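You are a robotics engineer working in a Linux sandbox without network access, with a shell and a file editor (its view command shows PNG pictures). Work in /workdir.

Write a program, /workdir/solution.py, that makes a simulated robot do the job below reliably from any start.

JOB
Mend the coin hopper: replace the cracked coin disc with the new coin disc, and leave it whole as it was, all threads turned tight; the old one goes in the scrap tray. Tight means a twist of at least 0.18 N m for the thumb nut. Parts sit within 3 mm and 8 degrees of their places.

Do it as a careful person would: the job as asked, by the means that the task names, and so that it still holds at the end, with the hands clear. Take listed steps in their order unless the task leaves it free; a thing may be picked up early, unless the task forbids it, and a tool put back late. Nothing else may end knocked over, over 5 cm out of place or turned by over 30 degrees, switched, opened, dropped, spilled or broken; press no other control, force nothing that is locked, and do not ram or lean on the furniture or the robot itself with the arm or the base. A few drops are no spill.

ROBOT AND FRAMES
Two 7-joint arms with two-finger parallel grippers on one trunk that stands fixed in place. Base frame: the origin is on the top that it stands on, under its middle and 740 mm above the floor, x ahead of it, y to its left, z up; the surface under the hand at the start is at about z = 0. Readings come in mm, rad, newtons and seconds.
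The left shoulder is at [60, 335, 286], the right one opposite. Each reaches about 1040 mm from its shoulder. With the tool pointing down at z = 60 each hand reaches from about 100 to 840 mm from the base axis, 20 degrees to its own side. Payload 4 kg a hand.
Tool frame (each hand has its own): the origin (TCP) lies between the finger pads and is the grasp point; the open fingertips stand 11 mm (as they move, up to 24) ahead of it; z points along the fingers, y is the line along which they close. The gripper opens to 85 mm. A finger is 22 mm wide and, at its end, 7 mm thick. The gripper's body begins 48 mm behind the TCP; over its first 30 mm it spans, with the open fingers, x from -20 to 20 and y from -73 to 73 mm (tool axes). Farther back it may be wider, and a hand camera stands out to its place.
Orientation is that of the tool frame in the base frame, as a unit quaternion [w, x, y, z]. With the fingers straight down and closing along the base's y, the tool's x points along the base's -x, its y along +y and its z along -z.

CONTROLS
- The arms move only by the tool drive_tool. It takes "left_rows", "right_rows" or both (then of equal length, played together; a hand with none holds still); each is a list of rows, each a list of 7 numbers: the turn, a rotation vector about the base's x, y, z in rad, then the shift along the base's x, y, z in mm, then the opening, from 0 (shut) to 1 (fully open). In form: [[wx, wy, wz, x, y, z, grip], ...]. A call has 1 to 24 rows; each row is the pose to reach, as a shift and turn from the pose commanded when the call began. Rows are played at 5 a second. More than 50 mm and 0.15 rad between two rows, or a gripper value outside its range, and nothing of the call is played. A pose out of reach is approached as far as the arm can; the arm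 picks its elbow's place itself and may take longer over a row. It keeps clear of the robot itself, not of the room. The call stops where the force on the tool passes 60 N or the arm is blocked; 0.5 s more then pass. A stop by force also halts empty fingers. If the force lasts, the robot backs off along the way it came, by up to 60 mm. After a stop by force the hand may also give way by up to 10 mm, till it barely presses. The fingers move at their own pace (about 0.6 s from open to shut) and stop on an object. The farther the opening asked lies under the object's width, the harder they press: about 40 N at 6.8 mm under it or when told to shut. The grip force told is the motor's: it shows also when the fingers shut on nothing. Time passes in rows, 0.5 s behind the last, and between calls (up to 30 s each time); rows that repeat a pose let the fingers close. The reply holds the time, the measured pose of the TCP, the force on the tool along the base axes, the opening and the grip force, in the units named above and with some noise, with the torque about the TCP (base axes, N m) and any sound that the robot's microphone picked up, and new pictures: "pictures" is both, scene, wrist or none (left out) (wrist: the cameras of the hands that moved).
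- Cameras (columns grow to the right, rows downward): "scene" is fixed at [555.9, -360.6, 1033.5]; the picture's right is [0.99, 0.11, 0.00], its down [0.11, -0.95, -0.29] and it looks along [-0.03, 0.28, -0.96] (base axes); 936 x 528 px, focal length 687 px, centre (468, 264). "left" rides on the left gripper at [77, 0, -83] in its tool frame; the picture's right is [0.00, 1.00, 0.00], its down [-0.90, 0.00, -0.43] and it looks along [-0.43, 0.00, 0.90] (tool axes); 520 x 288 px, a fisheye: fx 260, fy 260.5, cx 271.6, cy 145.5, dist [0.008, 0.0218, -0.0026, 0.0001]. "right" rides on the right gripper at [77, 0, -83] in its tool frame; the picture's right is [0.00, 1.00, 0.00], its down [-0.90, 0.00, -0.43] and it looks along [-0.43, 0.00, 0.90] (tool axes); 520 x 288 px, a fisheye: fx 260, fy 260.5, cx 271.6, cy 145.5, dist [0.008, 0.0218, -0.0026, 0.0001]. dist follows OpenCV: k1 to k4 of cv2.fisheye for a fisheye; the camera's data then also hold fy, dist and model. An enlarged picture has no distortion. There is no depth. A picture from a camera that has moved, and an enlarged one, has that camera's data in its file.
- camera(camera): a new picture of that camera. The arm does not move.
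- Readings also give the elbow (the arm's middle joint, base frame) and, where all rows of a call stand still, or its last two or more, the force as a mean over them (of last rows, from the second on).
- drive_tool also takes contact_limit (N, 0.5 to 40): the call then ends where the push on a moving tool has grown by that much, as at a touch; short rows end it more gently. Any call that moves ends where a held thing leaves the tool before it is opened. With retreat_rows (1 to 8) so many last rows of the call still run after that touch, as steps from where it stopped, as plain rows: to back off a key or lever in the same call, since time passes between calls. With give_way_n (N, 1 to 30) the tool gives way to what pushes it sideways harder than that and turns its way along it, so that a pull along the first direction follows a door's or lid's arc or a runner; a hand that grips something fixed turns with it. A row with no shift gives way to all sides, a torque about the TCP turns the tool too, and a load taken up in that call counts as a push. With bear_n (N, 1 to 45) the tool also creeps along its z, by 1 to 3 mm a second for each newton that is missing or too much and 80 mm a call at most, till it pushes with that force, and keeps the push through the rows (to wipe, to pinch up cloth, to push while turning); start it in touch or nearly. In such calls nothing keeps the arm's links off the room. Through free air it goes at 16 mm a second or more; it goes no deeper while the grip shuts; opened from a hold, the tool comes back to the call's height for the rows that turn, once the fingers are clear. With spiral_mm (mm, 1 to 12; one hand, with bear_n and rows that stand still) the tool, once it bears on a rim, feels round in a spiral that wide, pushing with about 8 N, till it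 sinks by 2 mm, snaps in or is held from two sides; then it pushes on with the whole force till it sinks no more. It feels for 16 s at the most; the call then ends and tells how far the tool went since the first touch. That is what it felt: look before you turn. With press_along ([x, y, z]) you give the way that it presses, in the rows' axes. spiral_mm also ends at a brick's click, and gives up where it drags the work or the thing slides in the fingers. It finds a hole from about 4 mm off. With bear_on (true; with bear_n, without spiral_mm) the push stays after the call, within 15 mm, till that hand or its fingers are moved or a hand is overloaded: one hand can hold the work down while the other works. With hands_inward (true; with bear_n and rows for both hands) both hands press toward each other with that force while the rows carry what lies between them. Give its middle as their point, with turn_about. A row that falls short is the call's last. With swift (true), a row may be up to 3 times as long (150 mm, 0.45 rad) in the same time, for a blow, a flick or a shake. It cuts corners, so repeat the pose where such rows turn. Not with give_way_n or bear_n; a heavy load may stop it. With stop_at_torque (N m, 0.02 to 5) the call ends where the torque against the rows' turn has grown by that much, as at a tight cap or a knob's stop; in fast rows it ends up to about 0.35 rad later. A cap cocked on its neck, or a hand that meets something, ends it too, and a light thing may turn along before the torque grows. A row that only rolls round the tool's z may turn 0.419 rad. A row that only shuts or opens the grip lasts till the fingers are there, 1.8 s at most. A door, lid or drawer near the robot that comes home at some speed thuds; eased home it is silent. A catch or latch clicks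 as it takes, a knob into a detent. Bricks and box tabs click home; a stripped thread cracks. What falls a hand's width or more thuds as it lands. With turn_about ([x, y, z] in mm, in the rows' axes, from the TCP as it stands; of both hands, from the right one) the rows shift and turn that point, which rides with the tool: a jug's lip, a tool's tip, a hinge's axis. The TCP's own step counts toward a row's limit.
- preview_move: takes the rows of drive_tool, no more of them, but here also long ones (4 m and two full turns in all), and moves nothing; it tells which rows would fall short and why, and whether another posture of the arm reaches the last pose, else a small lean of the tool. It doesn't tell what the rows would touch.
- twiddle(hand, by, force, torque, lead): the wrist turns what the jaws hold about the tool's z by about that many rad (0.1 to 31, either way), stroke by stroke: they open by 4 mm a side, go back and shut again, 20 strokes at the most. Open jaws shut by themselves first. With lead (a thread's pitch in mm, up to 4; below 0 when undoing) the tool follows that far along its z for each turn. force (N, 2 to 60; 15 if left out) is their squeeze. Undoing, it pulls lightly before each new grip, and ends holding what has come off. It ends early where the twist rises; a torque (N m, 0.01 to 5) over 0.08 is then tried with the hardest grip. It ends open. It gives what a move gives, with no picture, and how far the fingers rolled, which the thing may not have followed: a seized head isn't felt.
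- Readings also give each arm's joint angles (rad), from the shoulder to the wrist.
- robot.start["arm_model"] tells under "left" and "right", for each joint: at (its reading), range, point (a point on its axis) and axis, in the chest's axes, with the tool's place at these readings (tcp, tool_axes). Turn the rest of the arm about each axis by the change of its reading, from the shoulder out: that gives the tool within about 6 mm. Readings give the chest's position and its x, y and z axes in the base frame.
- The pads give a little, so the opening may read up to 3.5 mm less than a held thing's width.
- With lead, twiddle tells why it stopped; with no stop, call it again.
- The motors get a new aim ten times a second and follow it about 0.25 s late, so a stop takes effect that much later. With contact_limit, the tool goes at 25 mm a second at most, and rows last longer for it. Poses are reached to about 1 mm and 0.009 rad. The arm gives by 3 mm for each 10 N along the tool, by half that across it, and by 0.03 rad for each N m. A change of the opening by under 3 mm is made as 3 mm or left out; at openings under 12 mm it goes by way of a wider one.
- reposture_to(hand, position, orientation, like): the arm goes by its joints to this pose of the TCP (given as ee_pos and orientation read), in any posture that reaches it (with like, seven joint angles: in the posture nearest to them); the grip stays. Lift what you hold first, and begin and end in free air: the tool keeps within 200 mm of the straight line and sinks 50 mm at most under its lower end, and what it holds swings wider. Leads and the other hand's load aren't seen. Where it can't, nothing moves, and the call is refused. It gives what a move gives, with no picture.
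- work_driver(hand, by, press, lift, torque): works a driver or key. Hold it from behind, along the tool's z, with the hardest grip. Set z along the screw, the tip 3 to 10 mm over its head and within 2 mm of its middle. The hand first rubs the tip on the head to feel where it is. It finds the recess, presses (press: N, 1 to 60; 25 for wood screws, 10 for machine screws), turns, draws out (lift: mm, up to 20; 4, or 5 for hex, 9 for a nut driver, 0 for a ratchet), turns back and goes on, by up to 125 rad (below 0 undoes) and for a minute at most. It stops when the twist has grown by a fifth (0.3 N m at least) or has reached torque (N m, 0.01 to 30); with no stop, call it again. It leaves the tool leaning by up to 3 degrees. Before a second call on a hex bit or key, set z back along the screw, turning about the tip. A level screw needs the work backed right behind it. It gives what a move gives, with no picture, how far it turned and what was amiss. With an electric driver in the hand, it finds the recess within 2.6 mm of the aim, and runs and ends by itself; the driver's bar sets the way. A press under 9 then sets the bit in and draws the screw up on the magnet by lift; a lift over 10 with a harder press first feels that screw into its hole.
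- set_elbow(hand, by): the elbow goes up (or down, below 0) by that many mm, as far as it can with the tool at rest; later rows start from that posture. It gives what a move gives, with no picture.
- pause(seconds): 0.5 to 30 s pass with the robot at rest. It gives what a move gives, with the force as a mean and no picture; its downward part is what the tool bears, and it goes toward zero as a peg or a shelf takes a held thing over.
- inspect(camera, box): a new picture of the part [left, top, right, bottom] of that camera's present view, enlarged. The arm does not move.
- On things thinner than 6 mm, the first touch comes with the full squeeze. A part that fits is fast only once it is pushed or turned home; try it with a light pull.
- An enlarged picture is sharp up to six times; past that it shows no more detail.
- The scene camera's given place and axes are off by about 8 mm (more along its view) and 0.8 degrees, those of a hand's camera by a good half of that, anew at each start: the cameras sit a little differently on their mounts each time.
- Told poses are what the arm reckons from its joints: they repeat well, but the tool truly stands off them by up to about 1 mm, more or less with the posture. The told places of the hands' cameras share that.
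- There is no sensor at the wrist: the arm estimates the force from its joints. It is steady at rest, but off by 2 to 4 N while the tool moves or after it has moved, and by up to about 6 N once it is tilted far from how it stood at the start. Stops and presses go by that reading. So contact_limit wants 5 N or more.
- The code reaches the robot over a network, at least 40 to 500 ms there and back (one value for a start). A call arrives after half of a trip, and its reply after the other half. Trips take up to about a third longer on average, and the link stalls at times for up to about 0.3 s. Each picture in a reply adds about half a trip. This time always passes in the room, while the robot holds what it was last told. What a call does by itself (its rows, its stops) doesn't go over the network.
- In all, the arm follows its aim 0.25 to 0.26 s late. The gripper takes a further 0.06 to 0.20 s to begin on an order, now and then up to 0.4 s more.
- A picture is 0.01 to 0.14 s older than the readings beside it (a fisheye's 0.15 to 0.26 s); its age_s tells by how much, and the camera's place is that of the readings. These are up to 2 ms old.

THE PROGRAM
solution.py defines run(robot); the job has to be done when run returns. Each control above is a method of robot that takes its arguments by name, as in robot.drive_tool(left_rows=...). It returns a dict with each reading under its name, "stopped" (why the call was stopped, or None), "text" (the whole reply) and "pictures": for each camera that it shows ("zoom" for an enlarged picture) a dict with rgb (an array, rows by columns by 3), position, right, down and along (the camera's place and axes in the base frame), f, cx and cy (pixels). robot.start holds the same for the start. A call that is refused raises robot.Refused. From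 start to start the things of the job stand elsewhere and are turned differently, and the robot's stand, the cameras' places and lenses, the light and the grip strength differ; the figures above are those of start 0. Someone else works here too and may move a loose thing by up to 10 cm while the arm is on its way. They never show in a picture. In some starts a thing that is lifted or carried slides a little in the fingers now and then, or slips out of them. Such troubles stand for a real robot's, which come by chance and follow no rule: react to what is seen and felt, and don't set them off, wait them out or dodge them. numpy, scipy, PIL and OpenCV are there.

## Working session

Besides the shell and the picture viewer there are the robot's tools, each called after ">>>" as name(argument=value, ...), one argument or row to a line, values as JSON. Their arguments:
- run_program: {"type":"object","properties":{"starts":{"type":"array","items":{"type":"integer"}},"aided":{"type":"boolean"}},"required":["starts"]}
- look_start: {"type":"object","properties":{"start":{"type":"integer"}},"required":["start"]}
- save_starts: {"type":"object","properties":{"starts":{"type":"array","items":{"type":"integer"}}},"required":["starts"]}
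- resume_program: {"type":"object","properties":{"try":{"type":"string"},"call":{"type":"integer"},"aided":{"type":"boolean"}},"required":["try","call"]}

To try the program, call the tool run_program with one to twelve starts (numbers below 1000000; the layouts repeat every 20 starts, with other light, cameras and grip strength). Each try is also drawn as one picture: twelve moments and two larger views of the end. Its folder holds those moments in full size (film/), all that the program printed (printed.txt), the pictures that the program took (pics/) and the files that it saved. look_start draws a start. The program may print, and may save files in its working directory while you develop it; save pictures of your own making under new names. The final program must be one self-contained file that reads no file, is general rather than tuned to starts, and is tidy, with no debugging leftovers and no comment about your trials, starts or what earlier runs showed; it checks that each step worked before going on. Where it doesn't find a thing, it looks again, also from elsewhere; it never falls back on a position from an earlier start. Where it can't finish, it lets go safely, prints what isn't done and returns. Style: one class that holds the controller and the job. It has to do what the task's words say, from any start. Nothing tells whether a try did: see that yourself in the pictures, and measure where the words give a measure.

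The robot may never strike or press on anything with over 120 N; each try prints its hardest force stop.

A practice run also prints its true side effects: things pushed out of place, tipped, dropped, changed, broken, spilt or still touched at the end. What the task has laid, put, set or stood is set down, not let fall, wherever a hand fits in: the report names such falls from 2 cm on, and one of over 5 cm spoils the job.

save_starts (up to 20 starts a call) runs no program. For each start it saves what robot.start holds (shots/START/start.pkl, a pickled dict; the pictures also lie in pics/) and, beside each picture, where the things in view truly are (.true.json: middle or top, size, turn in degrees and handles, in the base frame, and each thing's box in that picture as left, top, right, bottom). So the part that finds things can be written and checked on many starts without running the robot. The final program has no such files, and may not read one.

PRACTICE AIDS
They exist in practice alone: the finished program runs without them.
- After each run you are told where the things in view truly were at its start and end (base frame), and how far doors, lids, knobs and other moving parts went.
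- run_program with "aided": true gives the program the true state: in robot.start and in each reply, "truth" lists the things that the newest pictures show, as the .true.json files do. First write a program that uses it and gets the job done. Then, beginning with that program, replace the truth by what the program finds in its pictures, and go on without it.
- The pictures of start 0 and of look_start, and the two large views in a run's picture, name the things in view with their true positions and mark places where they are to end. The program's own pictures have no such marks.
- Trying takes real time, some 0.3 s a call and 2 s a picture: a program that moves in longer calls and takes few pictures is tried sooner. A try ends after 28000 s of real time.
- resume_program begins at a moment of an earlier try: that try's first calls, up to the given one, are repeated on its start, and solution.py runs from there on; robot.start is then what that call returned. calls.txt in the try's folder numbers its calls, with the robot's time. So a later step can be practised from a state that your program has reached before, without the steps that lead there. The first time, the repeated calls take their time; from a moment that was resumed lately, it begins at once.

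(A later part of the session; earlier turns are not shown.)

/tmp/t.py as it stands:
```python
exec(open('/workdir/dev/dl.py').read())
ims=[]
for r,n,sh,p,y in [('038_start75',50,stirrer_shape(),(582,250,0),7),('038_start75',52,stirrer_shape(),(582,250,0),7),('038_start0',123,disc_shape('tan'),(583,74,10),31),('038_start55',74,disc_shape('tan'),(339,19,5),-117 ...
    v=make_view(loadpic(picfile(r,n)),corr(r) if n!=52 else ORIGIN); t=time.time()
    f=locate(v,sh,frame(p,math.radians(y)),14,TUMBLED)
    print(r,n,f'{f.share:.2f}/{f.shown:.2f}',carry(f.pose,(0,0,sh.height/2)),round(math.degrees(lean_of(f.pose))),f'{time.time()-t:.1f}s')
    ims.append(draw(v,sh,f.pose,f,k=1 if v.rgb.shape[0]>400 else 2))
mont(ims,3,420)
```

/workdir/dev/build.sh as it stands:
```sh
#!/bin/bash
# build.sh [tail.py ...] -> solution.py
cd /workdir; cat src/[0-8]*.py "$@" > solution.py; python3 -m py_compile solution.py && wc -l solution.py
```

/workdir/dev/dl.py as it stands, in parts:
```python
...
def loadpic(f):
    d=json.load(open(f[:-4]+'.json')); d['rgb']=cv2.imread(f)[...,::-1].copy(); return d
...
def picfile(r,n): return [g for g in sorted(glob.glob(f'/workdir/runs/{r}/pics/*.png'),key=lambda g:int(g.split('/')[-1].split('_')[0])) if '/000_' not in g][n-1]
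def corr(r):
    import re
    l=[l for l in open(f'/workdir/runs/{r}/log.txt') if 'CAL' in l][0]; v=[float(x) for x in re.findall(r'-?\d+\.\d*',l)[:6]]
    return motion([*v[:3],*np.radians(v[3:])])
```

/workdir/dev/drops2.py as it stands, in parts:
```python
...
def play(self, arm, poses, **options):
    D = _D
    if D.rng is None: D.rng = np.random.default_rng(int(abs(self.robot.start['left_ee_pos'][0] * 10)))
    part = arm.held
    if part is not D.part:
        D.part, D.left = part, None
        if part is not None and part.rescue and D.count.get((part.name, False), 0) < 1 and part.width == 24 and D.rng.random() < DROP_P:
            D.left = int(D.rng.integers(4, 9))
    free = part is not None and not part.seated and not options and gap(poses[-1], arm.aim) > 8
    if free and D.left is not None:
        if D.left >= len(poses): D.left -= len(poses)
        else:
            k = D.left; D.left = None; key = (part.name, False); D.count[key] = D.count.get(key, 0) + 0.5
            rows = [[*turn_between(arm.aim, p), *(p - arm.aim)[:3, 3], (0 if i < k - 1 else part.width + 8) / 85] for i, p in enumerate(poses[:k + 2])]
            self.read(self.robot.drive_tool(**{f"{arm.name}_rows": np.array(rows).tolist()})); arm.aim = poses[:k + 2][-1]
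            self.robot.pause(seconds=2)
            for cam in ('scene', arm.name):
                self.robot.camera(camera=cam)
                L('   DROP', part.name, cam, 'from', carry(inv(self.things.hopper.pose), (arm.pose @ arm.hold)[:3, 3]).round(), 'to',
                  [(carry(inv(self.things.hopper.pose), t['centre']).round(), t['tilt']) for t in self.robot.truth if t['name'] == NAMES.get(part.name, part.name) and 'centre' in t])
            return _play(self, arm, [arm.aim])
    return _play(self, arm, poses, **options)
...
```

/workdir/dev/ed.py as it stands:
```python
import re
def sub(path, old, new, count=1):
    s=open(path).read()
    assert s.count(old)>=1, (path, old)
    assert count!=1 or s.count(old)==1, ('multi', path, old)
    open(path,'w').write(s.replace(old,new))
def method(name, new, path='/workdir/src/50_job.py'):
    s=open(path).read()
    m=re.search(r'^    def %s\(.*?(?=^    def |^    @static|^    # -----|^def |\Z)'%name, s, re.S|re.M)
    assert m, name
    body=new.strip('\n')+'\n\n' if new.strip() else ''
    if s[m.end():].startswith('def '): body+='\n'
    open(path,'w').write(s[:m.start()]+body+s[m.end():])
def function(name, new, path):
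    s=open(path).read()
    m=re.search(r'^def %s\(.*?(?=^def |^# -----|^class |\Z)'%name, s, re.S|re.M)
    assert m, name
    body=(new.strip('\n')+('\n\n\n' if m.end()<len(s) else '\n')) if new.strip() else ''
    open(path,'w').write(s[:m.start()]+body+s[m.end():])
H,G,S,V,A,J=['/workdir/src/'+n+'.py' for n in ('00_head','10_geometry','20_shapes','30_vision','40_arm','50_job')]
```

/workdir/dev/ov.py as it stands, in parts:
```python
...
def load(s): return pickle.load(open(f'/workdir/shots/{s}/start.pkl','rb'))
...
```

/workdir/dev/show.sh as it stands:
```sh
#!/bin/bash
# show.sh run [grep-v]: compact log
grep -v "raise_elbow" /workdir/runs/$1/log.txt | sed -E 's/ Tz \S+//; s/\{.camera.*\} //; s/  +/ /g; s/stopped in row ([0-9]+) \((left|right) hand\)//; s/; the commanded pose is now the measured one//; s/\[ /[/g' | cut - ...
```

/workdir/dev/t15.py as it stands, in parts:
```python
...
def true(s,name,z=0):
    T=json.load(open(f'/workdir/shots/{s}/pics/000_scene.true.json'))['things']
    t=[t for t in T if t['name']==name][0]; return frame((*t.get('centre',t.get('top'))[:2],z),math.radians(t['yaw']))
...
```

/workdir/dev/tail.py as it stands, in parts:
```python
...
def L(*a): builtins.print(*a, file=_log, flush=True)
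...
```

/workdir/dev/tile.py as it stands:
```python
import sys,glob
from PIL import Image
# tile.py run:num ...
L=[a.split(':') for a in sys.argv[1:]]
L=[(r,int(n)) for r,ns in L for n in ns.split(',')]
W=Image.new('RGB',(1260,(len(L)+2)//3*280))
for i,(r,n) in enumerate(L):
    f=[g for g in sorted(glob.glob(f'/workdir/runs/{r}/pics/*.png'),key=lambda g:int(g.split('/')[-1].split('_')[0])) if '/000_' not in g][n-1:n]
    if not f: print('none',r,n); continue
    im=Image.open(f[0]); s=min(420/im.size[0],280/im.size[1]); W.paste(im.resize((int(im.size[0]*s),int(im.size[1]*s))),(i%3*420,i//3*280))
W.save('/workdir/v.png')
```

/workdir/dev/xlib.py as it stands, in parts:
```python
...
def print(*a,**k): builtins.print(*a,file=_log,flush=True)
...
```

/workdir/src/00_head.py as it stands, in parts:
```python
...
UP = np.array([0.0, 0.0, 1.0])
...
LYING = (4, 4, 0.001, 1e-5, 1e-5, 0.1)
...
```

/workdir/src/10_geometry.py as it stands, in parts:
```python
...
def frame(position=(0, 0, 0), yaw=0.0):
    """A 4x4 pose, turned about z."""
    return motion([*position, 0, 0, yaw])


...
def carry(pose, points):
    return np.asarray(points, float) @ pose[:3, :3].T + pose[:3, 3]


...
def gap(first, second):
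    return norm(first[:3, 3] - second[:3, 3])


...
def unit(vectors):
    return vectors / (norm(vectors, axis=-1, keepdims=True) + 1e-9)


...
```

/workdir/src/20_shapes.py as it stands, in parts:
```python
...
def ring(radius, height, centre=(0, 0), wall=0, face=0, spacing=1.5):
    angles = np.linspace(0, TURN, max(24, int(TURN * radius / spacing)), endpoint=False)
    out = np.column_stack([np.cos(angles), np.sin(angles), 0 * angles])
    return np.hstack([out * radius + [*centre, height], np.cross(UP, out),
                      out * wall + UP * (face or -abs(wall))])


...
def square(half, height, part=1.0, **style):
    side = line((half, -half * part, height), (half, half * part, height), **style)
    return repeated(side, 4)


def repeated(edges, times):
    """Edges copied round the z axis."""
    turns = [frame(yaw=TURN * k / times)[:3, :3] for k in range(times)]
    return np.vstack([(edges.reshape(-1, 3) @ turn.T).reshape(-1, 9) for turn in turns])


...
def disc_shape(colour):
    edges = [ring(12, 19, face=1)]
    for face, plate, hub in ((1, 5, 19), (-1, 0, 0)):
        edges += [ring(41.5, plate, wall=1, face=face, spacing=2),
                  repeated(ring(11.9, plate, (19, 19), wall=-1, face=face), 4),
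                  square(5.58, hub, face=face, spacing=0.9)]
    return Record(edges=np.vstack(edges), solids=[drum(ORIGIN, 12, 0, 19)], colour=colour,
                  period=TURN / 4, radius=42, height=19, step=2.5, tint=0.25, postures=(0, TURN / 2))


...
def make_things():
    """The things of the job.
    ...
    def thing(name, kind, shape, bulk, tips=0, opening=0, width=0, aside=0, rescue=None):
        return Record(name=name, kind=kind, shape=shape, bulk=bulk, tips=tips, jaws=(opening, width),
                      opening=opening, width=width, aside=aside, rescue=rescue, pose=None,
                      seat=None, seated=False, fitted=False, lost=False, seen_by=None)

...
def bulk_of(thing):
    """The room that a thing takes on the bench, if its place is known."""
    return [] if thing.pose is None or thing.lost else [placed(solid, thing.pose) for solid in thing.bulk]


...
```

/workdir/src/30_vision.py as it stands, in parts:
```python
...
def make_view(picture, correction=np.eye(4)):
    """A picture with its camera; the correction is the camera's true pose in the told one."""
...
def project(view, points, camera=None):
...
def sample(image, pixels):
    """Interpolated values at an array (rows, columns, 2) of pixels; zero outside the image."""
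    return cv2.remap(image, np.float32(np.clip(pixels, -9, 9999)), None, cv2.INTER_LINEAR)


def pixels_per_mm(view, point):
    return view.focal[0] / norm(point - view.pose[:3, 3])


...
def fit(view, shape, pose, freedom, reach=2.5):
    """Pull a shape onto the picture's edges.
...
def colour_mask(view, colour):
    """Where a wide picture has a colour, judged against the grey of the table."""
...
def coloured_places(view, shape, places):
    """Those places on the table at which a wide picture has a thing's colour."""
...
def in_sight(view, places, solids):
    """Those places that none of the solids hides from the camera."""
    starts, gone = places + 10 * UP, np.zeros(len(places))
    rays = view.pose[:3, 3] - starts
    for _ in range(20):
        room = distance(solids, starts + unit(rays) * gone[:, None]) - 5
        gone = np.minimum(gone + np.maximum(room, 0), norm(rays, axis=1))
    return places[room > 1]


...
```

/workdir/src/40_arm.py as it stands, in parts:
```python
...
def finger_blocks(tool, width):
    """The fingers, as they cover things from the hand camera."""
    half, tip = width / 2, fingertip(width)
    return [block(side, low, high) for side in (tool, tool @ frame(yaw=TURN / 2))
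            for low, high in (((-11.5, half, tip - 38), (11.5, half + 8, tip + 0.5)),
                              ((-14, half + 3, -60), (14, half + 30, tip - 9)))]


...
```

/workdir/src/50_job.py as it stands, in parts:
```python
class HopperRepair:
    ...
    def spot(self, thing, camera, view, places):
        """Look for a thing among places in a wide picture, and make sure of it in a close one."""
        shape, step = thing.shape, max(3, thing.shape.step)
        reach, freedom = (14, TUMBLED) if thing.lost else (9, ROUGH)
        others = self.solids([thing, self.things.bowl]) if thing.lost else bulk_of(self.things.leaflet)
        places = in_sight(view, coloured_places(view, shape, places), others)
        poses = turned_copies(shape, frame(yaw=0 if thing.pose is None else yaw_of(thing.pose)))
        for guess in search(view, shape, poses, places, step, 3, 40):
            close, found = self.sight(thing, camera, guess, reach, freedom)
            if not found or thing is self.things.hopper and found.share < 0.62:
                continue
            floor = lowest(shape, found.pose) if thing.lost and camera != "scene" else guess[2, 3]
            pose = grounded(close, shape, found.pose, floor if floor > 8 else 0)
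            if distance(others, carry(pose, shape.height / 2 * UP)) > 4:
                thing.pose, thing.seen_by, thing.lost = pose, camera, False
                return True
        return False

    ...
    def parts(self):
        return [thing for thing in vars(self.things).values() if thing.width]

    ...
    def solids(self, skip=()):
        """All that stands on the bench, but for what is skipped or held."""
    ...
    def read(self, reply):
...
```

>>> run_program(
  starts=[56,75,3,8],
  aided=true,
)

```text
start 56: the program ran to its end; ended at 503 s after 217 calls; force stops 0; side effects: none; picture: runs/039_start56/film.png
truly, at the start (base frame, mm): coin disc middle [597.0, -34.0, 10.0], turned -163.0 degrees; stirrer middle [400.0, -20.0, 72.0], turned 0.0 degrees; hopper bowl middle [400.0, -20.0, 81.0], turned 0.0 degrees; spindle cap middle [400.0, -20.0, 89.0], turned 0.0 degrees; thumb nut middle [312.0, -20.0, 67.0], turned 0.0 degrees; thumb nut middle [488.0, -20.0, 67.0], turned 0.0 degrees; cracked coin disc middle [400.0, -20.0, 56.0], turned 0.0 degrees; scrap top [754.0, 32.0, 4.0], turned -15.0 degrees; coin hopper leaflet middle [391.0, 205.0, 133.0], turned 5.0 degrees
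truly, at the end (base frame, mm): coin disc middle [597.0, -36.0, 10.0], turned -164.0 degrees; stirrer middle [496.0, -120.0, 7.0], turned 6.0 degrees; hopper bowl middle [426.0, -212.0, 27.0], turned -16.0 degrees; spindle cap middle [593.0, -235.0, 10.0], turned -34.0 degrees; thumb nut middle [207.0, 28.0, 9.0], turned 173.0 degrees; thumb nut middle [593.0, -139.0, 9.0], turned -19.0 degrees; cracked coin disc middle [688.0, -210.0, 10.0], turned -145.0 degrees; scrap top [754.0, 32.0, 4.0], turned -15.0 degrees; coin hopper leaflet middle [391.0, 205.0, 133.0], turned 5.0 degrees; scrap tray middle [754.0, 32.0, 18.0], turned -15.0 degrees
Trouble: the stirrer slipped out of the fingers.
Trouble: the cracked coin disc slipped out of the fingers.
Stopped: the cracked disc or the scrap tray is out of reach. Not done: lay the cracked disc in the scrap tray; fit the new coin disc; fit the stirrer; fit the spindle cap; fit the bowl; fit the first thumb nut; fit the second thumb nut; clear the hands
t 502 calls 217 pics 53 cpu 94 main right

start 75: the program ran to its end; ended at 557 s after 278 calls; force stops 0; side effects: none; picture: runs/039_start75/film.png
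truly, at the start (base frame, mm): coin disc middle [156.0, 46.0, 10.0], turned 170.0 degrees; stirrer middle [339.0, 156.0, 72.0], turned -135.0 degrees; hopper bowl middle [339.0, 156.0, 81.0], turned -135.0 degrees; spindle cap middle [339.0, 156.0, 89.0], turned -135.0 degrees; thumb nut middle [402.0, 218.0, 67.0], turned -135.0 degrees; thumb nut middle [277.0, 93.0, 67.0], turned -135.0 degrees; cracked coin disc middle [339.0, 156.0, 56.0], turned -135.0 degrees; scrap top [79.0, -120.0, 4.0], turned -150.0 degrees; coin hopper leaflet middle [503.0, 10.0, 133.0], turned -142.0 degrees
truly, at the end (base frame, mm): coin disc middle [340.0, 156.0, 56.0], turned 45.0 degrees; stirrer middle [517.0, 166.0, 12.0], turned -140.0 degrees; hopper bowl middle [425.0, 409.0, 27.0], turned -134.0 degrees; spindle cap middle [577.0, 325.0, 10.0], turned -107.0 degrees; thumb nut middle [492.0, 307.0, 9.0], turned 30.0 degrees; thumb nut middle [204.0, -48.0, 9.0], turned 34.0 degrees; cracked coin disc middle [79.0, -120.0, 14.0], turned -49.0 degrees; scrap top [79.0, -120.0, 4.0], turned -150.0 degrees; coin hopper leaflet middle [503.0, 10.0, 133.0], turned -142.0 degrees
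Trouble: the stirrer slipped out of the fingers.
Trouble: the cracked coin disc slipped out of the fingers.
Trouble: the cracked coin disc slipped out of the fingers.
Trouble: the new coin disc slipped out of the fingers.
Trouble: the new coin disc slipped out of the fingers.
Stopped: the stirrer is out of reach. Not done: fit the stirrer; fit the spindle cap; fit the bowl; fit the first thumb nut; fit the second thumb nut; clear the hands
t 557 calls 278 pics 60 cpu 104 main left

start 3: the program ran to its end; ended at 651 s after 293 calls; force stops 0; side effects: none; picture: runs/039_start3/film.png
truly, at the start (base frame, mm): coin disc middle [430.0, -99.0, 10.0], turned -29.0 degrees; stirrer middle [600.0, 20.0, 72.0], turned 180.0 degrees; hopper bowl middle [600.0, 20.0, 81.0], turned 180.0 degrees; spindle cap middle [600.0, 20.0, 89.0], turned 180.0 degrees; thumb nut middle [688.0, 20.0, 67.0], turned 180.0 degrees; thumb nut middle [512.0, 20.0, 67.0], turned 180.0 degrees; cracked coin disc middle [600.0, 20.0, 56.0], turned 180.0 degrees; scrap top [255.0, 64.0, 4.0], turned 168.0 degrees; scrap tray middle [255.0, 64.0, 18.0], turned 168.0 degrees; coin hopper leaflet middle [711.0, -293.0, 133.0], turned 175.0 degrees
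truly, at the end (base frame, mm): coin disc middle [600.0, 20.0, 56.0], turned 0.0 degrees; stirrer middle [547.0, -149.0, 7.0], turned -103.0 degrees; hopper bowl middle [479.0, 188.0, 27.0], turned -165.0 degrees; spindle cap middle [623.0, 284.0, 10.0], turned -153.0 degrees; thumb nut middle [672.0, 212.0, 9.0], turned -156.0 degrees; thumb nut middle [383.0, 20.0, 9.0], turned 133.0 degrees; cracked coin disc middle [255.0, 64.0, 14.0], turned -62.0 degrees; scrap top [255.0, 65.0, 4.0], turned 168.0 degrees; coin hopper leaflet middle [711.0, -293.0, 133.0], turned 175.0 degrees; scrap tray middle [255.0, 65.0, 18.0], turned 168.0 degrees
Trouble: the stirrer slipped out of the fingers.
Trouble: the cracked coin disc slipped out of the fingers.
Trouble: the cracked coin disc slipped out of the fingers.
Trouble: the new coin disc slipped out of the fingers.
Trouble: the new coin disc slipped out of the fingers.
Stopped: the stirrer is out of reach. Not done: fit the stirrer; fit the spindle cap; fit the bowl; fit the first thumb nut; fit the second thumb nut; clear the hands
t 651 calls 293 pics 70 cpu 165 main left

start 8: the program ran to its end; ended at 433 s after 199 calls; force stops 0; side effects: none; picture: runs/039_start8/film.png
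truly, at the start (base frame, mm): coin disc middle [612.0, 49.0, 10.0], turned 73.0 degrees; stirrer middle [400.0, -20.0, 72.0], turned 0.0 degrees; hopper bowl middle [400.0, -20.0, 81.0], turned 0.0 degrees; spindle cap middle [400.0, -20.0, 89.0], turned 0.0 degrees; thumb nut middle [312.0, -20.0, 67.0], turned 0.0 degrees; thumb nut middle [488.0, -20.0, 67.0], turned 0.0 degrees; cracked coin disc middle [400.0, -20.0, 56.0], turned 0.0 degrees; scrap top [563.0, -200.0, 4.0], turned 74.0 degrees; coin hopper leaflet middle [428.0, 274.0, 133.0], turned 10.0 degrees; scrap tray middle [563.0, -200.0, 18.0], turned 74.0 degrees
truly, at the end (base frame, mm): coin disc middle [612.0, 49.0, 10.0], turned 73.0 degrees; stirrer middle [558.0, 7.0, 7.0], turned -177.0 degrees; hopper bowl middle [375.0, -236.0, 27.0], turned 52.0 degrees; spindle cap middle [520.0, 100.0, 10.0], turned 33.0 degrees; thumb nut middle [207.0, 52.0, 9.0], turned 175.0 degrees; thumb nut middle [616.0, -67.0, 9.0], turned -47.0 degrees; cracked coin disc middle [454.0, -196.0, 10.0], turned -28.0 degrees; scrap top [564.0, -200.0, 4.0], turned 74.0 degrees; coin hopper leaflet middle [428.0, 274.0, 133.0], turned 10.0 degrees; scrap tray middle [564.0, -200.0, 18.0], turned 74.0 degrees
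Trouble: the stirrer slipped out of the fingers.
Trouble: the cracked coin disc slipped out of the fingers.
Trouble: the cracked coin disc slipped out of the fingers.
Stopped: the cracked disc or the scrap tray is out of reach. Not done: lay the cracked disc in the scrap tray; fit the new coin disc; fit the stirrer; fit the spindle cap; fit the bowl; fit the first thumb nut; fit the second thumb nut; clear the hands
t 433 calls 199 pics 42 cpu 72 main right
```

```bash
cd /workdir; for s in 56 75 3 8; do echo "== $s"; sed -n '/Done: take off the spindle cap/,$p' runs/039_start$s/log.txt | grep -E "DROP|SIGHT|HOLD|>>>" | grep -vE "scene from|NONE|slipped|Done|scrap tray" | sed -E 's/array//g; s/ +/ /g; s/cpu \S+ //; s/coin //; s/\[ /[/g' | cut -c1-130 | tail -14; done
```

```text
== 56
 SIGHT stirrer share 0.87/0.85 [399.3 -19.9 65. ] 0.2 lean 0.0 err [-0.7 0.1 -0. ] yaw 0.2 tilt 0
 HOLD stirrer share 0.90/0.80 [-1. 0.1 27.7] lean 0.5 err [-1.1 0. -0. ] yaw 0.2 tilt 0
 DROP stirrer right from [117. -142. 106.] to [(([96., -101., 7.]), 0)]
 SIGHT stirrer share 0.89/0.94 [494.7 -118.4 -1.7] 5.8 lean 0.4 err [-1.2 1.5 -1.7] yaw -0.2 tilt 0
 SIGHT cracked disc share 0.84/0.81 [399.1 -19.9 46. ] 0.2 lean 0.0 err [-0.9 0.1 -0.5] yaw 0.2 tilt 0
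 HOLD cracked disc share 0.85/0.60 [-4.9 0.2 33.2] lean 0.2 err [-1.6 -0.9 -0.3] yaw 0.2 tilt 0
 DROP cracked disc right from [174. 49. 131.] to [(([233., 69., 10.]), 180)]
 SIGHT cracked disc share 0.90/0.86 [631.1 50.9 17.8] -60.6 lean 179.8 err [-0.9 0.9 -1.7] yaw -2.6 tilt 180
 SIGHT cracked disc share 0.93/0.88 [630.5 50.3 17.7] 127.1 lean 179.9 err [-1.5 0.3 -1.8] yaw 5.1 tilt 180
 HOLD cracked disc share 0.94/0.85 [1.9 0.2 4. ] lean 74.7 err [-0.3 1.2 0.1] yaw 22.5 tilt 75
 SIGHT cracked disc share 0.69/0.98 [173.1 249.5 19.5] -21.5 lean 175.8 err [-514.9 458.8 0.1] yaw 33.5 tilt 0
== 75
 SIGHT cracked disc share 0.89/0.96 [329.7 91.8 51. ] -127.6 lean 7.9 err [-0.5 -0.5 -0.6] yaw 0.4 tilt 8
 SIGHT cracked disc share 0.89/0.95 [329.6 92.1 51.2] -127.6 lean 8.0 err [-0.6 -0.1 -0.4] yaw 0.4 tilt 8
 HOLD cracked disc share 0.91/0.64 [4.5 -0. 33. ] lean 0.2 err [-1.2 -0.8 -1.2] yaw -0.2 tilt 0
 SIGHT cracked disc share 0.78/0.96 [78.4 -120.6 4. ] -49.6 lean 0.0 err [-0.6 -0.6 -0.5] yaw -0.6 tilt 0
 SIGHT new disc share 0.61/0.90 [156.2 45.4 -0. ] -10.0 lean 0.0 err [0.2 -0.6 -0.5] yaw -0.0 tilt 0
 DROP new disc left from [110. -8. 110.] to [(([165., -28., 11.]), 2)]
 SIGHT new disc share 0.89/0.89 [202.9 57.2 0.3] 6.3 lean 1.9 err [-0.4 -0.9 -1.2] yaw 0.3 tilt 2
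 SIGHT new disc share 0.47/0.93 [203.4 57.2 0. ] 6.5 lean 0.0 err [0.4 -0.8 -1.5] yaw 0.5 tilt 2
 DROP new disc left from [85. -3. 109.] to [(([171., 1., 10.]), 0)]
 SIGHT new disc share 0.83/0.92 [219.3 31.6 -0.9] -11.1 lean 0.1 err [0.3 -1.4 -1.4] yaw -0.1 tilt 0
 SIGHT new disc share 0.81/0.93 [219.1 31.3 -0. ] -11.0 lean 0.0 err [0.1 -1.7 -0.5] yaw -0.0 tilt 0
 HOLD new disc share 0.87/0.61 [0.1 -0.1 32.1] lean 0.5 err [0.1 -1.4 -0.6] yaw -0.4 tilt 0
 SIGHT new disc share 0.75/0.93 [340.4 154.9 45.3] -135.3 lean 0.2 err [0.4 -1.2 -1.2] yaw -0.3 tilt 0
>>> Stopped: the stirrer is out of reach. Not done: fit the stirrer; fit the spindle cap; fit the bowl; fit the first thumb nut; f
== 3
 SIGHT cracked disc share 0.82/0.95 [279.8 -54.9 -0.9] -179.9 lean 0.4 err [-0.2 -0.9 -1.4] yaw 0.1 tilt 0
 SIGHT cracked disc share 0.80/0.85 [279.1 -54.8 -0. ] -179.8 lean 0.0 err [-0.9 -0.8 -0.5] yaw 0.2 tilt 0
 HOLD cracked disc share 0.94/0.61 [-0.3 0.1 31.1] lean 0.2 err [-0.6 -0.2 -0.2] yaw -0.2 tilt 0
 SIGHT cracked disc share 0.70/0.86 [254.8 63.7 4. ] -151.8 lean 0.0 err [-0.2 -0.3 -0.5] yaw 0.2 tilt 0
 SIGHT new disc share 0.81/0.93 [429.7 -99.4 -0. ] -28.7 lean 0.0 err [-0.3 -0.4 -0.5] yaw 0.3 tilt 0
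 DROP new disc left from [81. 68. 109.] to [(([90., 107., 10.]), 0)]
 SIGHT new disc share 0.86/0.95 [509.2 -89.1 -0.6] -9.7 lean 0.1 err [-0.8 -1.1 -1.1] yaw 0.3 tilt 0
 SIGHT new disc share 0.89/0.84 [509.2 -88.6 -0. ] -9.7 lean 0.0 err [-0.8 -0.6 -0.5] yaw 0.3 tilt 0
 DROP new disc left from [19. 29. 109.] to [(([49., 99., 22.]), 18)]
 SIGHT new disc share 0.87/0.96 [550.1 -78.3 12.1] -3.3 lean 17.3 err [-0.7 -1.1 -0.9] yaw -0.3 tilt 18
 SIGHT new disc share 0.90/0.84 [550.1 -77.8 11.9] -3.4 lean 17.6 err [-0.6 -0.6 -1. ] yaw -0.4 tilt 18
 HOLD new disc share 0.86/0.59 [0.1 -0. 31. ] lean 0.2 err [-0.2 -0.3 0.1] yaw 0.2 tilt 0
 SIGHT new disc share 0.76/0.90 [600. 19.2 45.5] -179.7 lean 0.1 err [-0. -0.8 -1. ] yaw 0.3 tilt 0
>>> Stopped: the stirrer is out of reach. Not done: fit the stirrer; fit the spindle cap; fit the bowl; fit the first thumb nut; f
== 8
 SIGHT stirrer share 0.86/0.85 [399.6 -19.7 65. ] 0.0 lean 0.0 err [-0.4 0.3 -0. ] yaw 0.0 tilt 0
 HOLD stirrer share 0.92/0.81 [-0.4 0.2 27.9] lean 0.2 err [-0.4 0.2 -0.6] yaw 0.0 tilt 0
 DROP stirrer right from [164. -104. 106.] to [(([158., 27., 7.]), 0)]
 SIGHT stirrer share 0.80/0.96 [557.3 8.6 -1.8] 3.7 lean 0.8 err [-0.7 1.6 -1.8] yaw 0.7 tilt 0
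 SIGHT cracked disc share 0.81/0.93 [399.5 -20.4 46. ] 0.1 lean 0.0 err [-0.5 -0.4 -0.5] yaw 0.1 tilt 0
 HOLD cracked disc share 0.90/0.64 [0.1 0.2 31.2] lean 0.1 err [-0.2 -0.2 -0.4] yaw 0.0 tilt 0
 DROP cracked disc right from [53. -41. 133.] to [(([27., -7., 64.]), 0)]
 SIGHT cracked disc share 0.91/0.95 [425.9 -27.2 53.2] 20.5 lean 0.2 err [-1.1 -0.2 -1.3] yaw 0.5 tilt 0
 SIGHT cracked disc share 0.89/0.88 [426. -27.3 53.4] 20.4 lean 0.1 err [-1. -0.3 -1.1] yaw 0.4 tilt 0
 DROP cracked disc right from [126. -114. 109.] to [(([54., -176., 10.]), 180)]
 SIGHT cracked disc share 0.89/0.58 [453.6 -196.5 18.1] -109.2 lean 180.0 err [-0.4 -0.5 -1.4] yaw 8.8 tilt 180
```

```bash
cd /workdir; W=150 bash dev/show.sh 039_start56 | sed -n '/lean 179.9/,$p' | sed -E 's/ sw\S+ j\S+//' | head -48; grep -E "SIGHT stirrer|DROP stirrer l" runs/039_start75/log.txt runs/039_start3/log.txt | grep -v NONE | cut -c1-190
```

```text
 SIGHT cracked coin disc share 0.93/0.88 cpu 9.0 [630.5 50.3 17.7] 127.1 lean 179.9 err [-1.5 0.3 -1.8] yaw 5.1 tilt 180
196 450s r take/descend/slide 2 [607.6 60.3 36.4] r-1.06 l0.87 e [0. -0.6 -0.1] F [-1.6, 0.0, -0.9] w 85.1 g 0.1 
197 452s r descend/lower/slide 7 {'contact_limit': 8} [627.4 52. 18.6] r-1.03 l0.87 e [0.4 0.1 0.1] F [-3.3, -0.4, 0.5] w 85.1 g 
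198 454s r bring_near/take/set_jaws 1 [627.1 52.6 19.3] r-1.03 l0.87 e [0.1 0.7 0.8] F [-2.0, -1.1, 3.1] w 82.4 g 43.7 
199 455s r bring_near/take/slide 3 [627. 51.9 63.8] r-1.03 l0.87 e [-0. -0. 0.3] F [-1.4, 0.0, 0.2] w 82.4 g 43.8 
200 457s l go_aloft/take_route/follow 3 [445.9 256.8 400.2] r-2.60 l0.00 e [-0.2 0.1 0.2] F [1.4, -0.3, -0.2] w 85.1 g 0.1 
201 458s r travel/take_route/follow 1 [627.4 53. 68.5] r-1.03 l0.87 e [0.2 0.8 -0.1] F [-2.3, 0.0, 0.5] w 82.4 g 43.5 
202 463s r travel/take_route/follow 20 [685.8 -157.6 69.4] r-1.69 l0.72 e [-0. -0.2 0.8] F [-3.4, 0.0, 1.1] w 82.4 g 43.3 
204 466s r travel/take_route/follow 5 [688.6 -189.3 68.4] r-1.80 l0.96 e [0.2 -0.2 -0.2] F [-4.7, -1.0, 1.5] w 82.4 g 43.6 
206 inspect set_down/check_hold/zoom pic 50
 HOLD cracked coin disc share 0.94/0.85 [1.9 0.2 4. ] lean 74.7 err [-0.3 1.2 0.1] yaw 22.5 tilt 75
207 470s r set_aside/set_down/slide 2 {'contact_limit': 9} [687.6 -188.8 53.2] r-1.80 l0.96 e [-0.4 -0.1 0.2] F [-3.1, -0.7, 0.6
208 471s r set_down/lower/slide 4 {'contact_limit': 6} [687.5 -188.6 44.1] r-1.80 l0.96 e [-0.5 0.1 4.1] F [-4.0, -0.2, 1.8] w 8
209 473s r set_down/release/set_jaws 1 [687.5 -188.6 44. ] r-1.80 l0.96 e [0. 0. -0.1] F [-3.8, -0.2, 1.1] w 85.1 g 0.1 
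210 474s r set_down/release/slide 4 [687.7 -211.5 77.2] r-1.77 l0.96 e [0.2 -0. -0. ] F [-3.1, -1.8, 1.6] w 85.1 g 0.0 
211 inspect measure/sight/zoom pic 51
 SIGHT cracked coin disc share 0.44/0.97 cpu 7.2 NONE
212 camera set_down/find/picture pic 52
213 inspect spot/sight/zoom pic 53
 SIGHT cracked coin disc share 0.69/0.98 cpu 8.5 [173.1 249.5 19.5] -21.5 lean 175.8 err [-514.9 458.8 0.1] yaw 33.5 tilt 0
214 494s r let_go/recover/slide 4 [688. -211.8 137.3] r-1.77 l0.96 e [0.3 -0.3 0.1] F [-2.8, -1.7, -1.0] w 85.1 g 0.1 
215 495s r let_go/recover/slide 2 [688.2 -212.2 164.4] r-1.77 l0.96 e [0.2 -0.4 -0.6] F [-2.3, -2.2, -0.1] w 85.1 g 0.0 
216 500s r travel/take_route/follow 20 [470.2 -42. 238.3] r-0.41 l0.22 e [0.3 -0.1 0.4] F [0.6, 0.0, -0.1] w 85.1 g 0.1 
217 502s r travel/take_route/follow 8 [398.7 -19.4 259.9] r-0.01 l0.00 e [-0.4 0.3 -0.1] F [-0.2, 1.1, 1.5] w 85.1 g 0.1 
>>> Stopped: the cracked disc or the scrap tray is out of reach. Not done: lay the cracked disc in the scrap tray; fit the new coin disc; fit the stir
runs/039_start75/log.txt:   SIGHT stirrer share 0.82/0.94 cpu 0.5 [340.4 154.9  65. ] -135.3 lean 0.0 err [ 1.4 -1.1 -0. ] yaw -0.3 tilt 0
runs/039_start75/log.txt:   DROP stirrer left from [-173.   88.  105.] to [(array([-134.,  117.,   12.]), 90)]
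runs/039_start75/log.txt:   SIGHT stirrer share 0.65/1.05 cpu 14.3 [537.3 160.4  11. ] -161.5 lean 107.7 err [16.2 -0.4 -3.2] yaw -21.5 tilt 90
runs/039_start3/log.txt:   SIGHT stirrer share 0.91/0.85 cpu 0.4 [599.5  18.8  65. ] -179.8 lean 0.0 err [-0.5 -1.2 -0. ] yaw 0.2 tilt 0
runs/039_start3/log.txt:   DROP stirrer left from [222. 128. 106.] to [(array([143.,  97.,  12.]), 0)]
runs/039_start3/log.txt:   SIGHT stirrer share 0.61/0.92 cpu 13.3 [269.4 174.4   8.8] 89.2 lean 103.5 err [-181.2  254.8   -4.8] yaw -77.8 tilt 0
runs/039_start3/log.txt:   SIGHT stirrer share 0.63/1.03 cpu 14.0 [287.1 121.8   5.1] -37.8 lean 87.3 err [-168.4  206.6   -6.6] yaw -24.8 tilt 0
```

```bash
cd /workdir; a=$(grep -B1 "share 0.65/1.05" runs/039_start75/log.txt | grep -oP "pic \K\d+"); b=$(grep -B1 "SIGHT stirrer" runs/039_start3/log.txt | grep -oP "pic \K\d+" | tail -n +2 | tr '\n' ','); echo $a $b; grep -B1 "SIGHT stirrer" runs/039_start3/log.txt | grep -oE "'camera': '[a-z]+'|pic [0-9]+|share \S+" | paste - - - ; python3 dev/tile.py 039_start56:51,52,53 039_start75:$a 039_start3:${b%,}
```

```text
31 32,33,35,36,
'camera': 'left'	pic 27	share 0.91/0.85
'camera': 'left'	pic 32	share 0.61/0.92
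'camera': 'left'	pic 33	share 0.06/1.03
'camera': 'left'	pic 35	share 0.51/1.05
'camera': 'left'	pic 36	share 0.63/1.03
```

View /workdir/v.png

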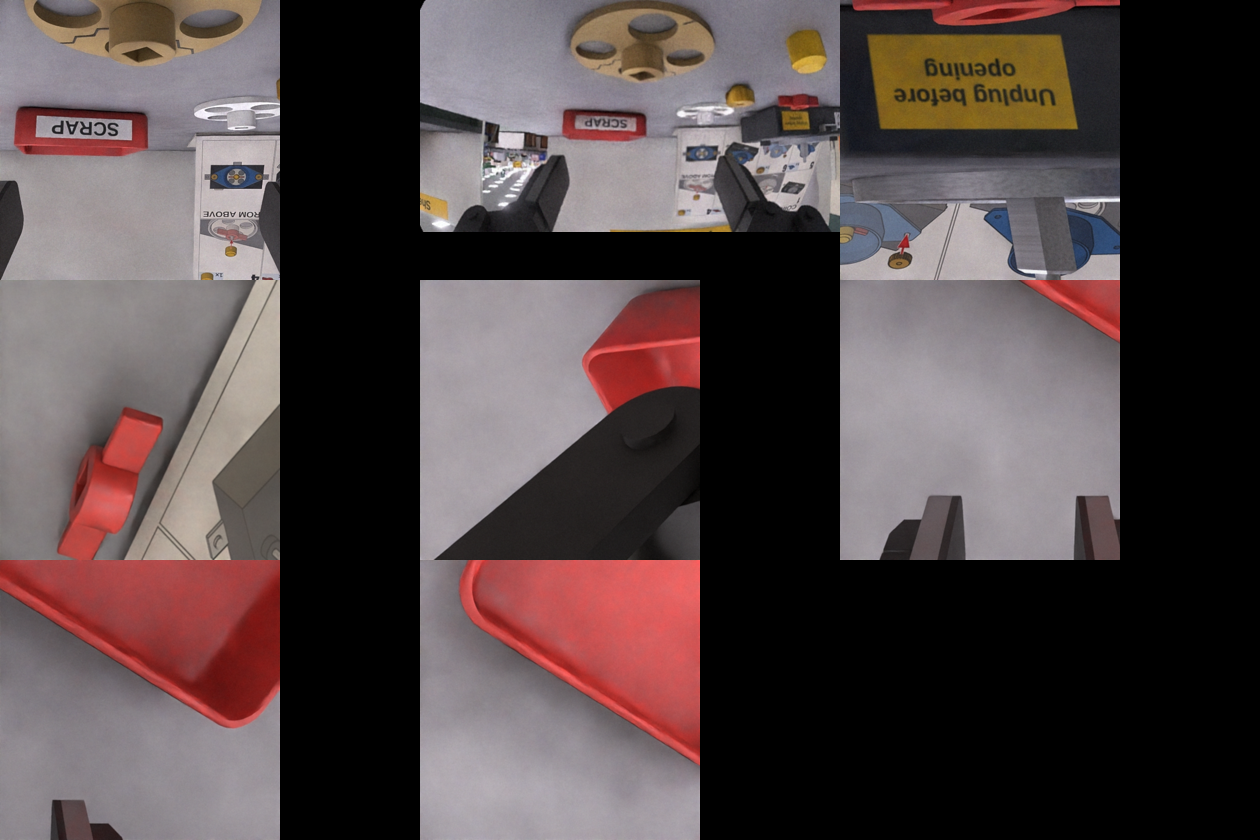

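```bash
cd /workdir; cat > /tmp/e.py <<'EOF'
exec(open('/workdir/dev/ed.py').read())
function('coloured_places', '''def coloured_places(view, thing, places, others):
    """Those places at which a wide picture has a thing's colour, and no other thing explains it.

    The outline of a lost thing isn't known, so its place has to be near the middle of a patch.
    """
    shape, mask = thing.shape, colour_mask(view, thing.shape.colour)
    for other in others:
        if other is not thing and bulk_of(other) and other.shape.colour in (shape.colour, None):
            pixels = project(view, carry(other.pose, other.shape.edges[:, :3]))
            cv2.fillConvexPoly(mask, cv2.convexHull(np.int32(np.clip(pixels, -9999, 9999))), 0)
    size = 0.4 * shape.radius * pixels_per_mm(view, places.mean(0))
    amount = cv2.GaussianBlur(mask, (0, 0), size)
    if thing.lost:
        amount *= amount > 0.7 * cv2.dilate(amount, np.ones((2 * int(size) + 3,) * 2))
    pixels = project(view, places + UP * shape.height / 2)
    found = np.concatenate([sample(amount, some[None])[0]
                            for some in np.array_split(pixels, len(pixels) // 30000 + 1)])
    return places[found > shape.tint]
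''', V)
sub(V, '''    """Those places that none of the solids hides from the camera."""''', '''    """Those places that the camera looks down on, and that none of the solids hides from it."""''')
sub(V, '''    return places[room > 1]''', '''    return places[(room > 1) & (unit(rays)[:, 2] > 0.22)]''')
sub(J, '''        others = self.solids([thing, self.things.bowl]) if thing.lost else bulk_of(self.things.leaflet)
        places = in_sight(view, coloured_places(view, shape, places), others)
''', '''        others = self.solids([thing, things.bowl]) if thing.lost else bulk_of(things.leaflet)
        places = coloured_places(view, thing, places, [things.leaflet, things.tray, *self.parts()])
        places = in_sight(view, places, others)
''')
sub(J, '''        shape, step = thing.shape, max(3, thing.shape.step)
''', '''        things, shape, step = self.things, thing.shape, max(3, thing.shape.step)
''')
sub(J, '''thing is self.things.hopper and found''', '''thing is things.hopper and found''')
sub(S, '''        edges += [ring(41.5, plate, wall=1, face=face, spacing=2),
                  repeated(ring(11.9, plate, (19, 19), wall=-1, face=face), 4),
                  square(5.58, hub, face=face, spacing=0.9)]
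''', '''        edges += [square(5.58, hub, face=face, spacing=0.9)]
        for wall in (0, 1):
            edges += [ring(41.5, plate, wall=wall, face=face, spacing=4),
                      repeated(ring(11.9, plate, (19, 19), wall=-wall, face=face, spacing=3), 4)]
''')
EOF
python3 /tmp/e.py; python3 /tmp/t.py
cat > dev/t_normal.py <<'EOF'
# compare fits of old (src_bak_035) and present models on the normal pictures of earlier runs
exec(open('/workdir/dev/dl.py').read())
import re,collections
O={}
for f in sorted(glob.glob('/workdir/src_bak_035/[0-8]*.py')): exec(compile(open(f).read(),f,'exec'),O)
TN={t.name:t for t in vars(make_things()).values()}; TO={t.name:t for t in vars(O['make_things']()).values()}
R=collections.defaultdict(list)
for d in sorted(glob.glob('/workdir/runs/03[56]_*')):
    r=d.split('/')[-1]; L=open(d+'/log.txt').read(); w=85
    if L.count('CAL')!=1: continue
    for m in re.finditer(r" w (\S+) g|'camera': '(left|right)'.* measure/sight/zoom pic (\d+)\n\s+SIGHT (.*?) share.*?\[\s*(\S+)\s+(\S+)\s+([^\]\s]+)\s*\] (\S+)",L):
        if m[1]: w=float(m[1]); continue
        n,name=int(m[3]),m[4]
        if name in('bowl','scrap tray'): continue
        P=frame([float(m[k]) for k in (5,6,7)],math.radians(float(m[8])))
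        v=make_view(loadpic(picfile(r,n)),corr(r))
        mount=np.eye(4); mount[:3,:3]=Rotation.from_matrix(np.array([[0,1,0],[-.9,0,-.43],[-.43,0,.9]]).T).as_matrix(); mount[:3,3]=(77,0,-83)
        v.hidden=finger_blocks(v.told@inv(mount),w)
        a=O['fit'](v,TO[name].shape,P,LYING,2); b=fit(v,TN[name].shape,P,LYING,2)
        R[name].append((a.share,b.share,b.shown,gap(a.pose,b.pose)))
for k,x in R.items():
    x=np.array(x); print(k,len(x),'old',np.percentile(x[:,0],[0,10,50]),'new',np.percentile(x[:,1],[0,10,50]),'shown',x[:,2].min().round(2),'gap',x[:,3].max().round(2))
EOF
timeout 500 python3 dev/t_normal.py; python3 - <<'EOF'
import json,numpy as np
for s in range(20):
    c=np.array(json.load(open(f'/workdir/shots/{s}/pics/000_scene.json'))['position']); T=json.load(open(f'/workdir/shots/{s}/pics/000_scene.true.json'))['things']
    print(s,round(min(c[2]/np.linalg.norm(c-[*t.get('centre',t.get('top'))[:2],0]) for t in T),2),end=' | ')
EOF
```

```text
038_start75 50 0.72/1.04 [582.93 248.89   8.69] 90 7.6s
038_start75 52 0.63/1.04 [577.48 242.29   3.23] 91 8.4s
038_start0 123 0.74/0.87 [583.02  73.58  20.79] 143 3.2s
038_start55 74 0.84/1.00 [338.78  19.14  16.15] 150 3.1s
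038_start56 74 0.81/0.86 [582.07  36.12   8.96] 180 3.0s
038_start67 40 0.89/0.88 [ 232.75 -287.62    9.53] 180 2.9s
first thumb nut 96 old [0.66 0.79 0.97] new [0.66 0.8  0.98] shown 0.62 gap 0.03
second thumb nut 93 old [0.64 0.8  0.98] new [0.65 0.8  0.98] shown 0.62 gap 0.03
spindle cap 97 old [0.89 0.95 0.97] new [0.9  0.95 0.97] shown 0.81 gap 0.01
stirrer 100 old [0.79 0.85 0.9 ] new [0.77 0.86 0.91] shown 0.85 gap 0.06
cracked coin disc 47 old [0.65 0.68 0.78] new [0.64 0.68 0.78] shown 0.68 gap 0.02
new coin disc 52 old [0.52 0.77 0.83] new [0.52 0.77 0.83] shown 0.8 gap 0.02
0 0.88 | 1 0.89 | 2 0.67 | 3 0.85 | 4 0.68 | 5 0.5 | 6 0.89 | 7 0.89 | 8 0.87 | 9 0.85 | 10 0.9 | 11 0.82 | 12 0.88 | 13 0.86 | 14 0.88 | 15 0.84 | 16 0.63 | 17 0.88 | 18 0.86 | 19 0.89 | 
```

```bash
cd /workdir; sed -i 's/D.count.get(key, 0) + 0.5/D.count.get(key, 0) + (0.26 if part.kind == "stirrer" else 0.5)/; s/integers(4, 9)/integers(4, 7)/' dev/drops2.py; bash dev/build.sh dev/tail.py dev/drops2.py
```

```text
1924 solution.py
```

>>> run_program(
  starts=[56,3,9,12],
  aided=true,
)

```text
start 56: the program ran to its end; ended at 827 s after 352 calls; force stops 0; side effects: none; picture: runs/040_start56/film.png
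truly, at the start (base frame, mm): coin disc middle [597.0, -34.0, 10.0], turned -163.0 degrees; stirrer middle [400.0, -20.0, 72.0], turned 0.0 degrees; hopper bowl middle [400.0, -20.0, 81.0], turned 0.0 degrees; spindle cap middle [400.0, -20.0, 89.0], turned 0.0 degrees; thumb nut middle [312.0, -20.0, 67.0], turned 0.0 degrees; thumb nut middle [488.0, -20.0, 67.0], turned 0.0 degrees; cracked coin disc middle [400.0, -20.0, 56.0], turned 0.0 degrees; scrap top [754.0, 32.0, 4.0], turned -15.0 degrees; coin hopper leaflet middle [391.0, 205.0, 133.0], turned 5.0 degrees
truly, at the end (base frame, mm): coin disc middle [400.0, -20.0, 56.0], turned 180.0 degrees; stirrer middle [593.0, -109.0, 7.0], turned 9.0 degrees; hopper bowl middle [424.0, -212.0, 27.0], turned -16.0 degrees; spindle cap middle [592.0, -236.0, 10.0], turned -34.0 degrees; thumb nut middle [208.0, 30.0, 9.0], turned 173.0 degrees; thumb nut middle [592.0, -140.0, 9.0], turned -18.0 degrees; cracked coin disc middle [764.0, 38.0, 14.0], turned 25.0 degrees; scrap top [754.0, 32.0, 4.0], turned -15.0 degrees; coin hopper leaflet middle [391.0, 205.0, 133.0], turned 5.0 degrees; scrap tray middle [754.0, 32.0, 18.0], turned -15.0 degrees
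Trouble: the stirrer slipped out of the fingers.
Trouble: the cracked coin disc slipped out of the fingers.
Trouble: the cracked coin disc slipped out of the fingers.
Trouble: the new coin disc slipped out of the fingers.
Trouble: the new coin disc slipped out of the fingers.
Trouble: the stirrer slipped out of the fingers.
Trouble: the stirrer slipped out of the fingers.
Stopped: the stirrer is out of reach. Not done: fit the stirrer; fit the spindle cap; fit the bowl; fit the first thumb nut; fit the second thumb nut; clear the hands
t 826 calls 352 pics 95 cpu 243 main right

start 3: the program ran to its end; ended at 434 s after 168 calls; force stops 0; side effects: none; picture: runs/040_start3/film.png
truly, at the start (base frame, mm): coin disc middle [430.0, -99.0, 10.0], turned -29.0 degrees; stirrer middle [600.0, 20.0, 72.0], turned 180.0 degrees; hopper bowl middle [600.0, 20.0, 81.0], turned 180.0 degrees; spindle cap middle [600.0, 20.0, 89.0], turned 180.0 degrees; thumb nut middle [688.0, 20.0, 67.0], turned 180.0 degrees; thumb nut middle [512.0, 20.0, 67.0], turned 180.0 degrees; cracked coin disc middle [600.0, 20.0, 56.0], turned 180.0 degrees; scrap top [255.0, 64.0, 4.0], turned 168.0 degrees; scrap tray middle [255.0, 64.0, 18.0], turned 168.0 degrees; coin hopper leaflet middle [711.0, -293.0, 133.0], turned 175.0 degrees
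truly, at the end (base frame, mm): coin disc middle [430.0, -99.0, 10.0], turned -29.0 degrees; stirrer middle [600.0, 20.0, 72.0], turned 180.0 degrees; hopper bowl middle [505.0, 188.0, 27.0], turned -164.0 degrees; spindle cap middle [865.0, 107.0, 11.0], turned -141.0 degrees; thumb nut middle [625.0, 308.0, 9.0], turned 162.0 degrees; thumb nut middle [384.0, 20.0, 9.0], turned 136.0 degrees; cracked coin disc middle [600.0, 20.0, 56.0], turned 180.0 degrees; scrap top [255.0, 64.0, 4.0], turned 168.0 degrees; coin hopper leaflet middle [711.0, -293.0, 133.0], turned 175.0 degrees; scrap tray middle [255.0, 64.0, 18.0], turned 168.0 degrees
Trouble: the second thumb nut slipped out of the fingers.
Trouble: the spindle cap slipped out of the fingers.
Stopped: the stirrer is out of reach. Not done: take off the stirrer; lay the cracked disc in the scrap tray; fit the new coin disc; fit the stirrer; fit the spindle cap; fit the bowl; fit the first thumb nut; fit the second thumb nut; clear the hands
t 434 calls 168 pics 33 cpu 77 main left

start 9: the program ran to its end; ended at 445 s after 213 calls; force stops 0; side effects: none; picture: runs/040_start9/film.png
truly, at the start (base frame, mm): coin disc middle [125.0, 88.0, 10.0], turned -28.0 degrees; stirrer middle [280.0, 200.0, 72.0], turned -90.0 degrees; hopper bowl middle [280.0, 200.0, 81.0], turned -90.0 degrees; spindle cap middle [280.0, 200.0, 89.0], turned -90.0 degrees; thumb nut middle [280.0, 288.0, 67.0], turned -90.0 degrees; thumb nut middle [280.0, 112.0, 67.0], turned -90.0 degrees; cracked coin disc middle [280.0, 200.0, 56.0], turned -90.0 degrees; scrap top [295.0, -188.0, 4.0], turned -112.0 degrees; coin hopper leaflet middle [488.0, 287.0, 133.0], turned -92.0 degrees; scrap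 tray middle [295.0, -188.0, 18.0], turned -112.0 degrees
truly, at the end (base frame, mm): coin disc middle [125.0, 88.0, 10.0], turned -28.0 degrees; stirrer middle [378.0, 96.0, 13.0], turned -103.0 degrees; hopper bowl middle [497.0, -112.0, 27.0], turned -119.0 degrees; spindle cap middle [376.0, -40.0, 10.0], turned -156.0 degrees; thumb nut middle [208.0, 9.0, 9.0], turned 35.0 degrees; thumb nut middle [305.0, -15.0, 9.0], turned -108.0 degrees; cracked coin disc middle [287.0, 138.0, 56.0], turned 128.0 degrees; scrap top [295.0, -188.0, 4.0], turned -112.0 degrees; coin hopper leaflet middle [489.0, 287.0, 133.0], turned -92.0 degrees
Trouble: the stirrer slipped out of the fingers.
Trouble: the cracked coin disc slipped out of the fingers.
Trouble: the fingers met something on their way down.
Stopped: the cracked disc or the scrap tray is out of reach. Not done: lay the cracked disc in the scrap tray; fit the new coin disc; fit the stirrer; fit the spindle cap; fit the bowl; fit the first thumb nut; fit the second thumb nut; clear the hands
t 445 calls 213 pics 40 cpu 66 main right

start 12: the program ran to its end; ended at 3369 s after 880 calls; force stops 0; side effects: none; picture: runs/040_start12/film.png
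truly, at the start (base frame, mm): coin disc middle [557.0, 40.0, 10.0], turned 20.0 degrees; stirrer middle [400.0, -20.0, 72.0], turned 0.0 degrees; hopper bowl middle [400.0, -20.0, 81.0], turned 0.0 degrees; spindle cap middle [400.0, -20.0, 89.0], turned 0.0 degrees; thumb nut middle [312.0, -20.0, 67.0], turned 0.0 degrees; thumb nut middle [488.0, -20.0, 67.0], turned 0.0 degrees; cracked coin disc middle [400.0, -20.0, 56.0], turned 0.0 degrees; scrap top [708.0, -85.0, 4.0], turned 17.0 degrees; coin hopper leaflet middle [466.0, 256.0, 133.0], turned 0.0 degrees; scrap tray middle [708.0, -85.0, 18.0], turned 17.0 degrees
truly, at the end (base frame, mm): coin disc middle [557.0, 40.0, 10.0], turned 20.0 degrees; stirrer middle [486.0, -109.0, 7.0], turned 2.0 degrees; hopper bowl middle [399.0, -212.0, 27.0], turned -48.0 degrees; spindle cap middle [592.0, -140.0, 10.0], turned -25.0 degrees; thumb nut middle [207.0, 52.0, 9.0], turned 176.0 degrees; thumb nut middle [519.0, -187.0, 9.0], turned -19.0 degrees; cracked coin disc middle [519.0, -27.0, 48.0], turned 34.0 degrees; scrap top [708.0, -85.0, 4.0], turned 17.0 degrees; coin hopper leaflet middle [466.0, 256.0, 133.0], turned 0.0 degrees; scrap tray middle [708.0, -85.0, 18.0], turned 17.0 degrees
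Trouble: the stirrer slipped out of the fingers.
Trouble: the cracked coin disc slipped out of the fingers.
Trouble: the cracked coin disc slipped out of the fingers.
Trouble: the cracked coin disc isn't where it was seen.
Trouble: the cracked coin disc isn't where it was seen.
Trouble: the cracked coin disc isn't where it was seen.
Trouble: the cracked coin disc isn't where it was seen.
Trouble: the cracked coin disc isn't where it was seen.
Stopped: too many tries to lay the cracked disc in the scrap tray. Not done: lay the cracked disc in the scrap tray; fit the new coin disc; fit the stirrer; fit the spindle cap; fit the bowl; fit the first thumb nut; fit the second thumb nut; clear the hands
t 3369 calls 880 pics 634 cpu 2742 main right
```

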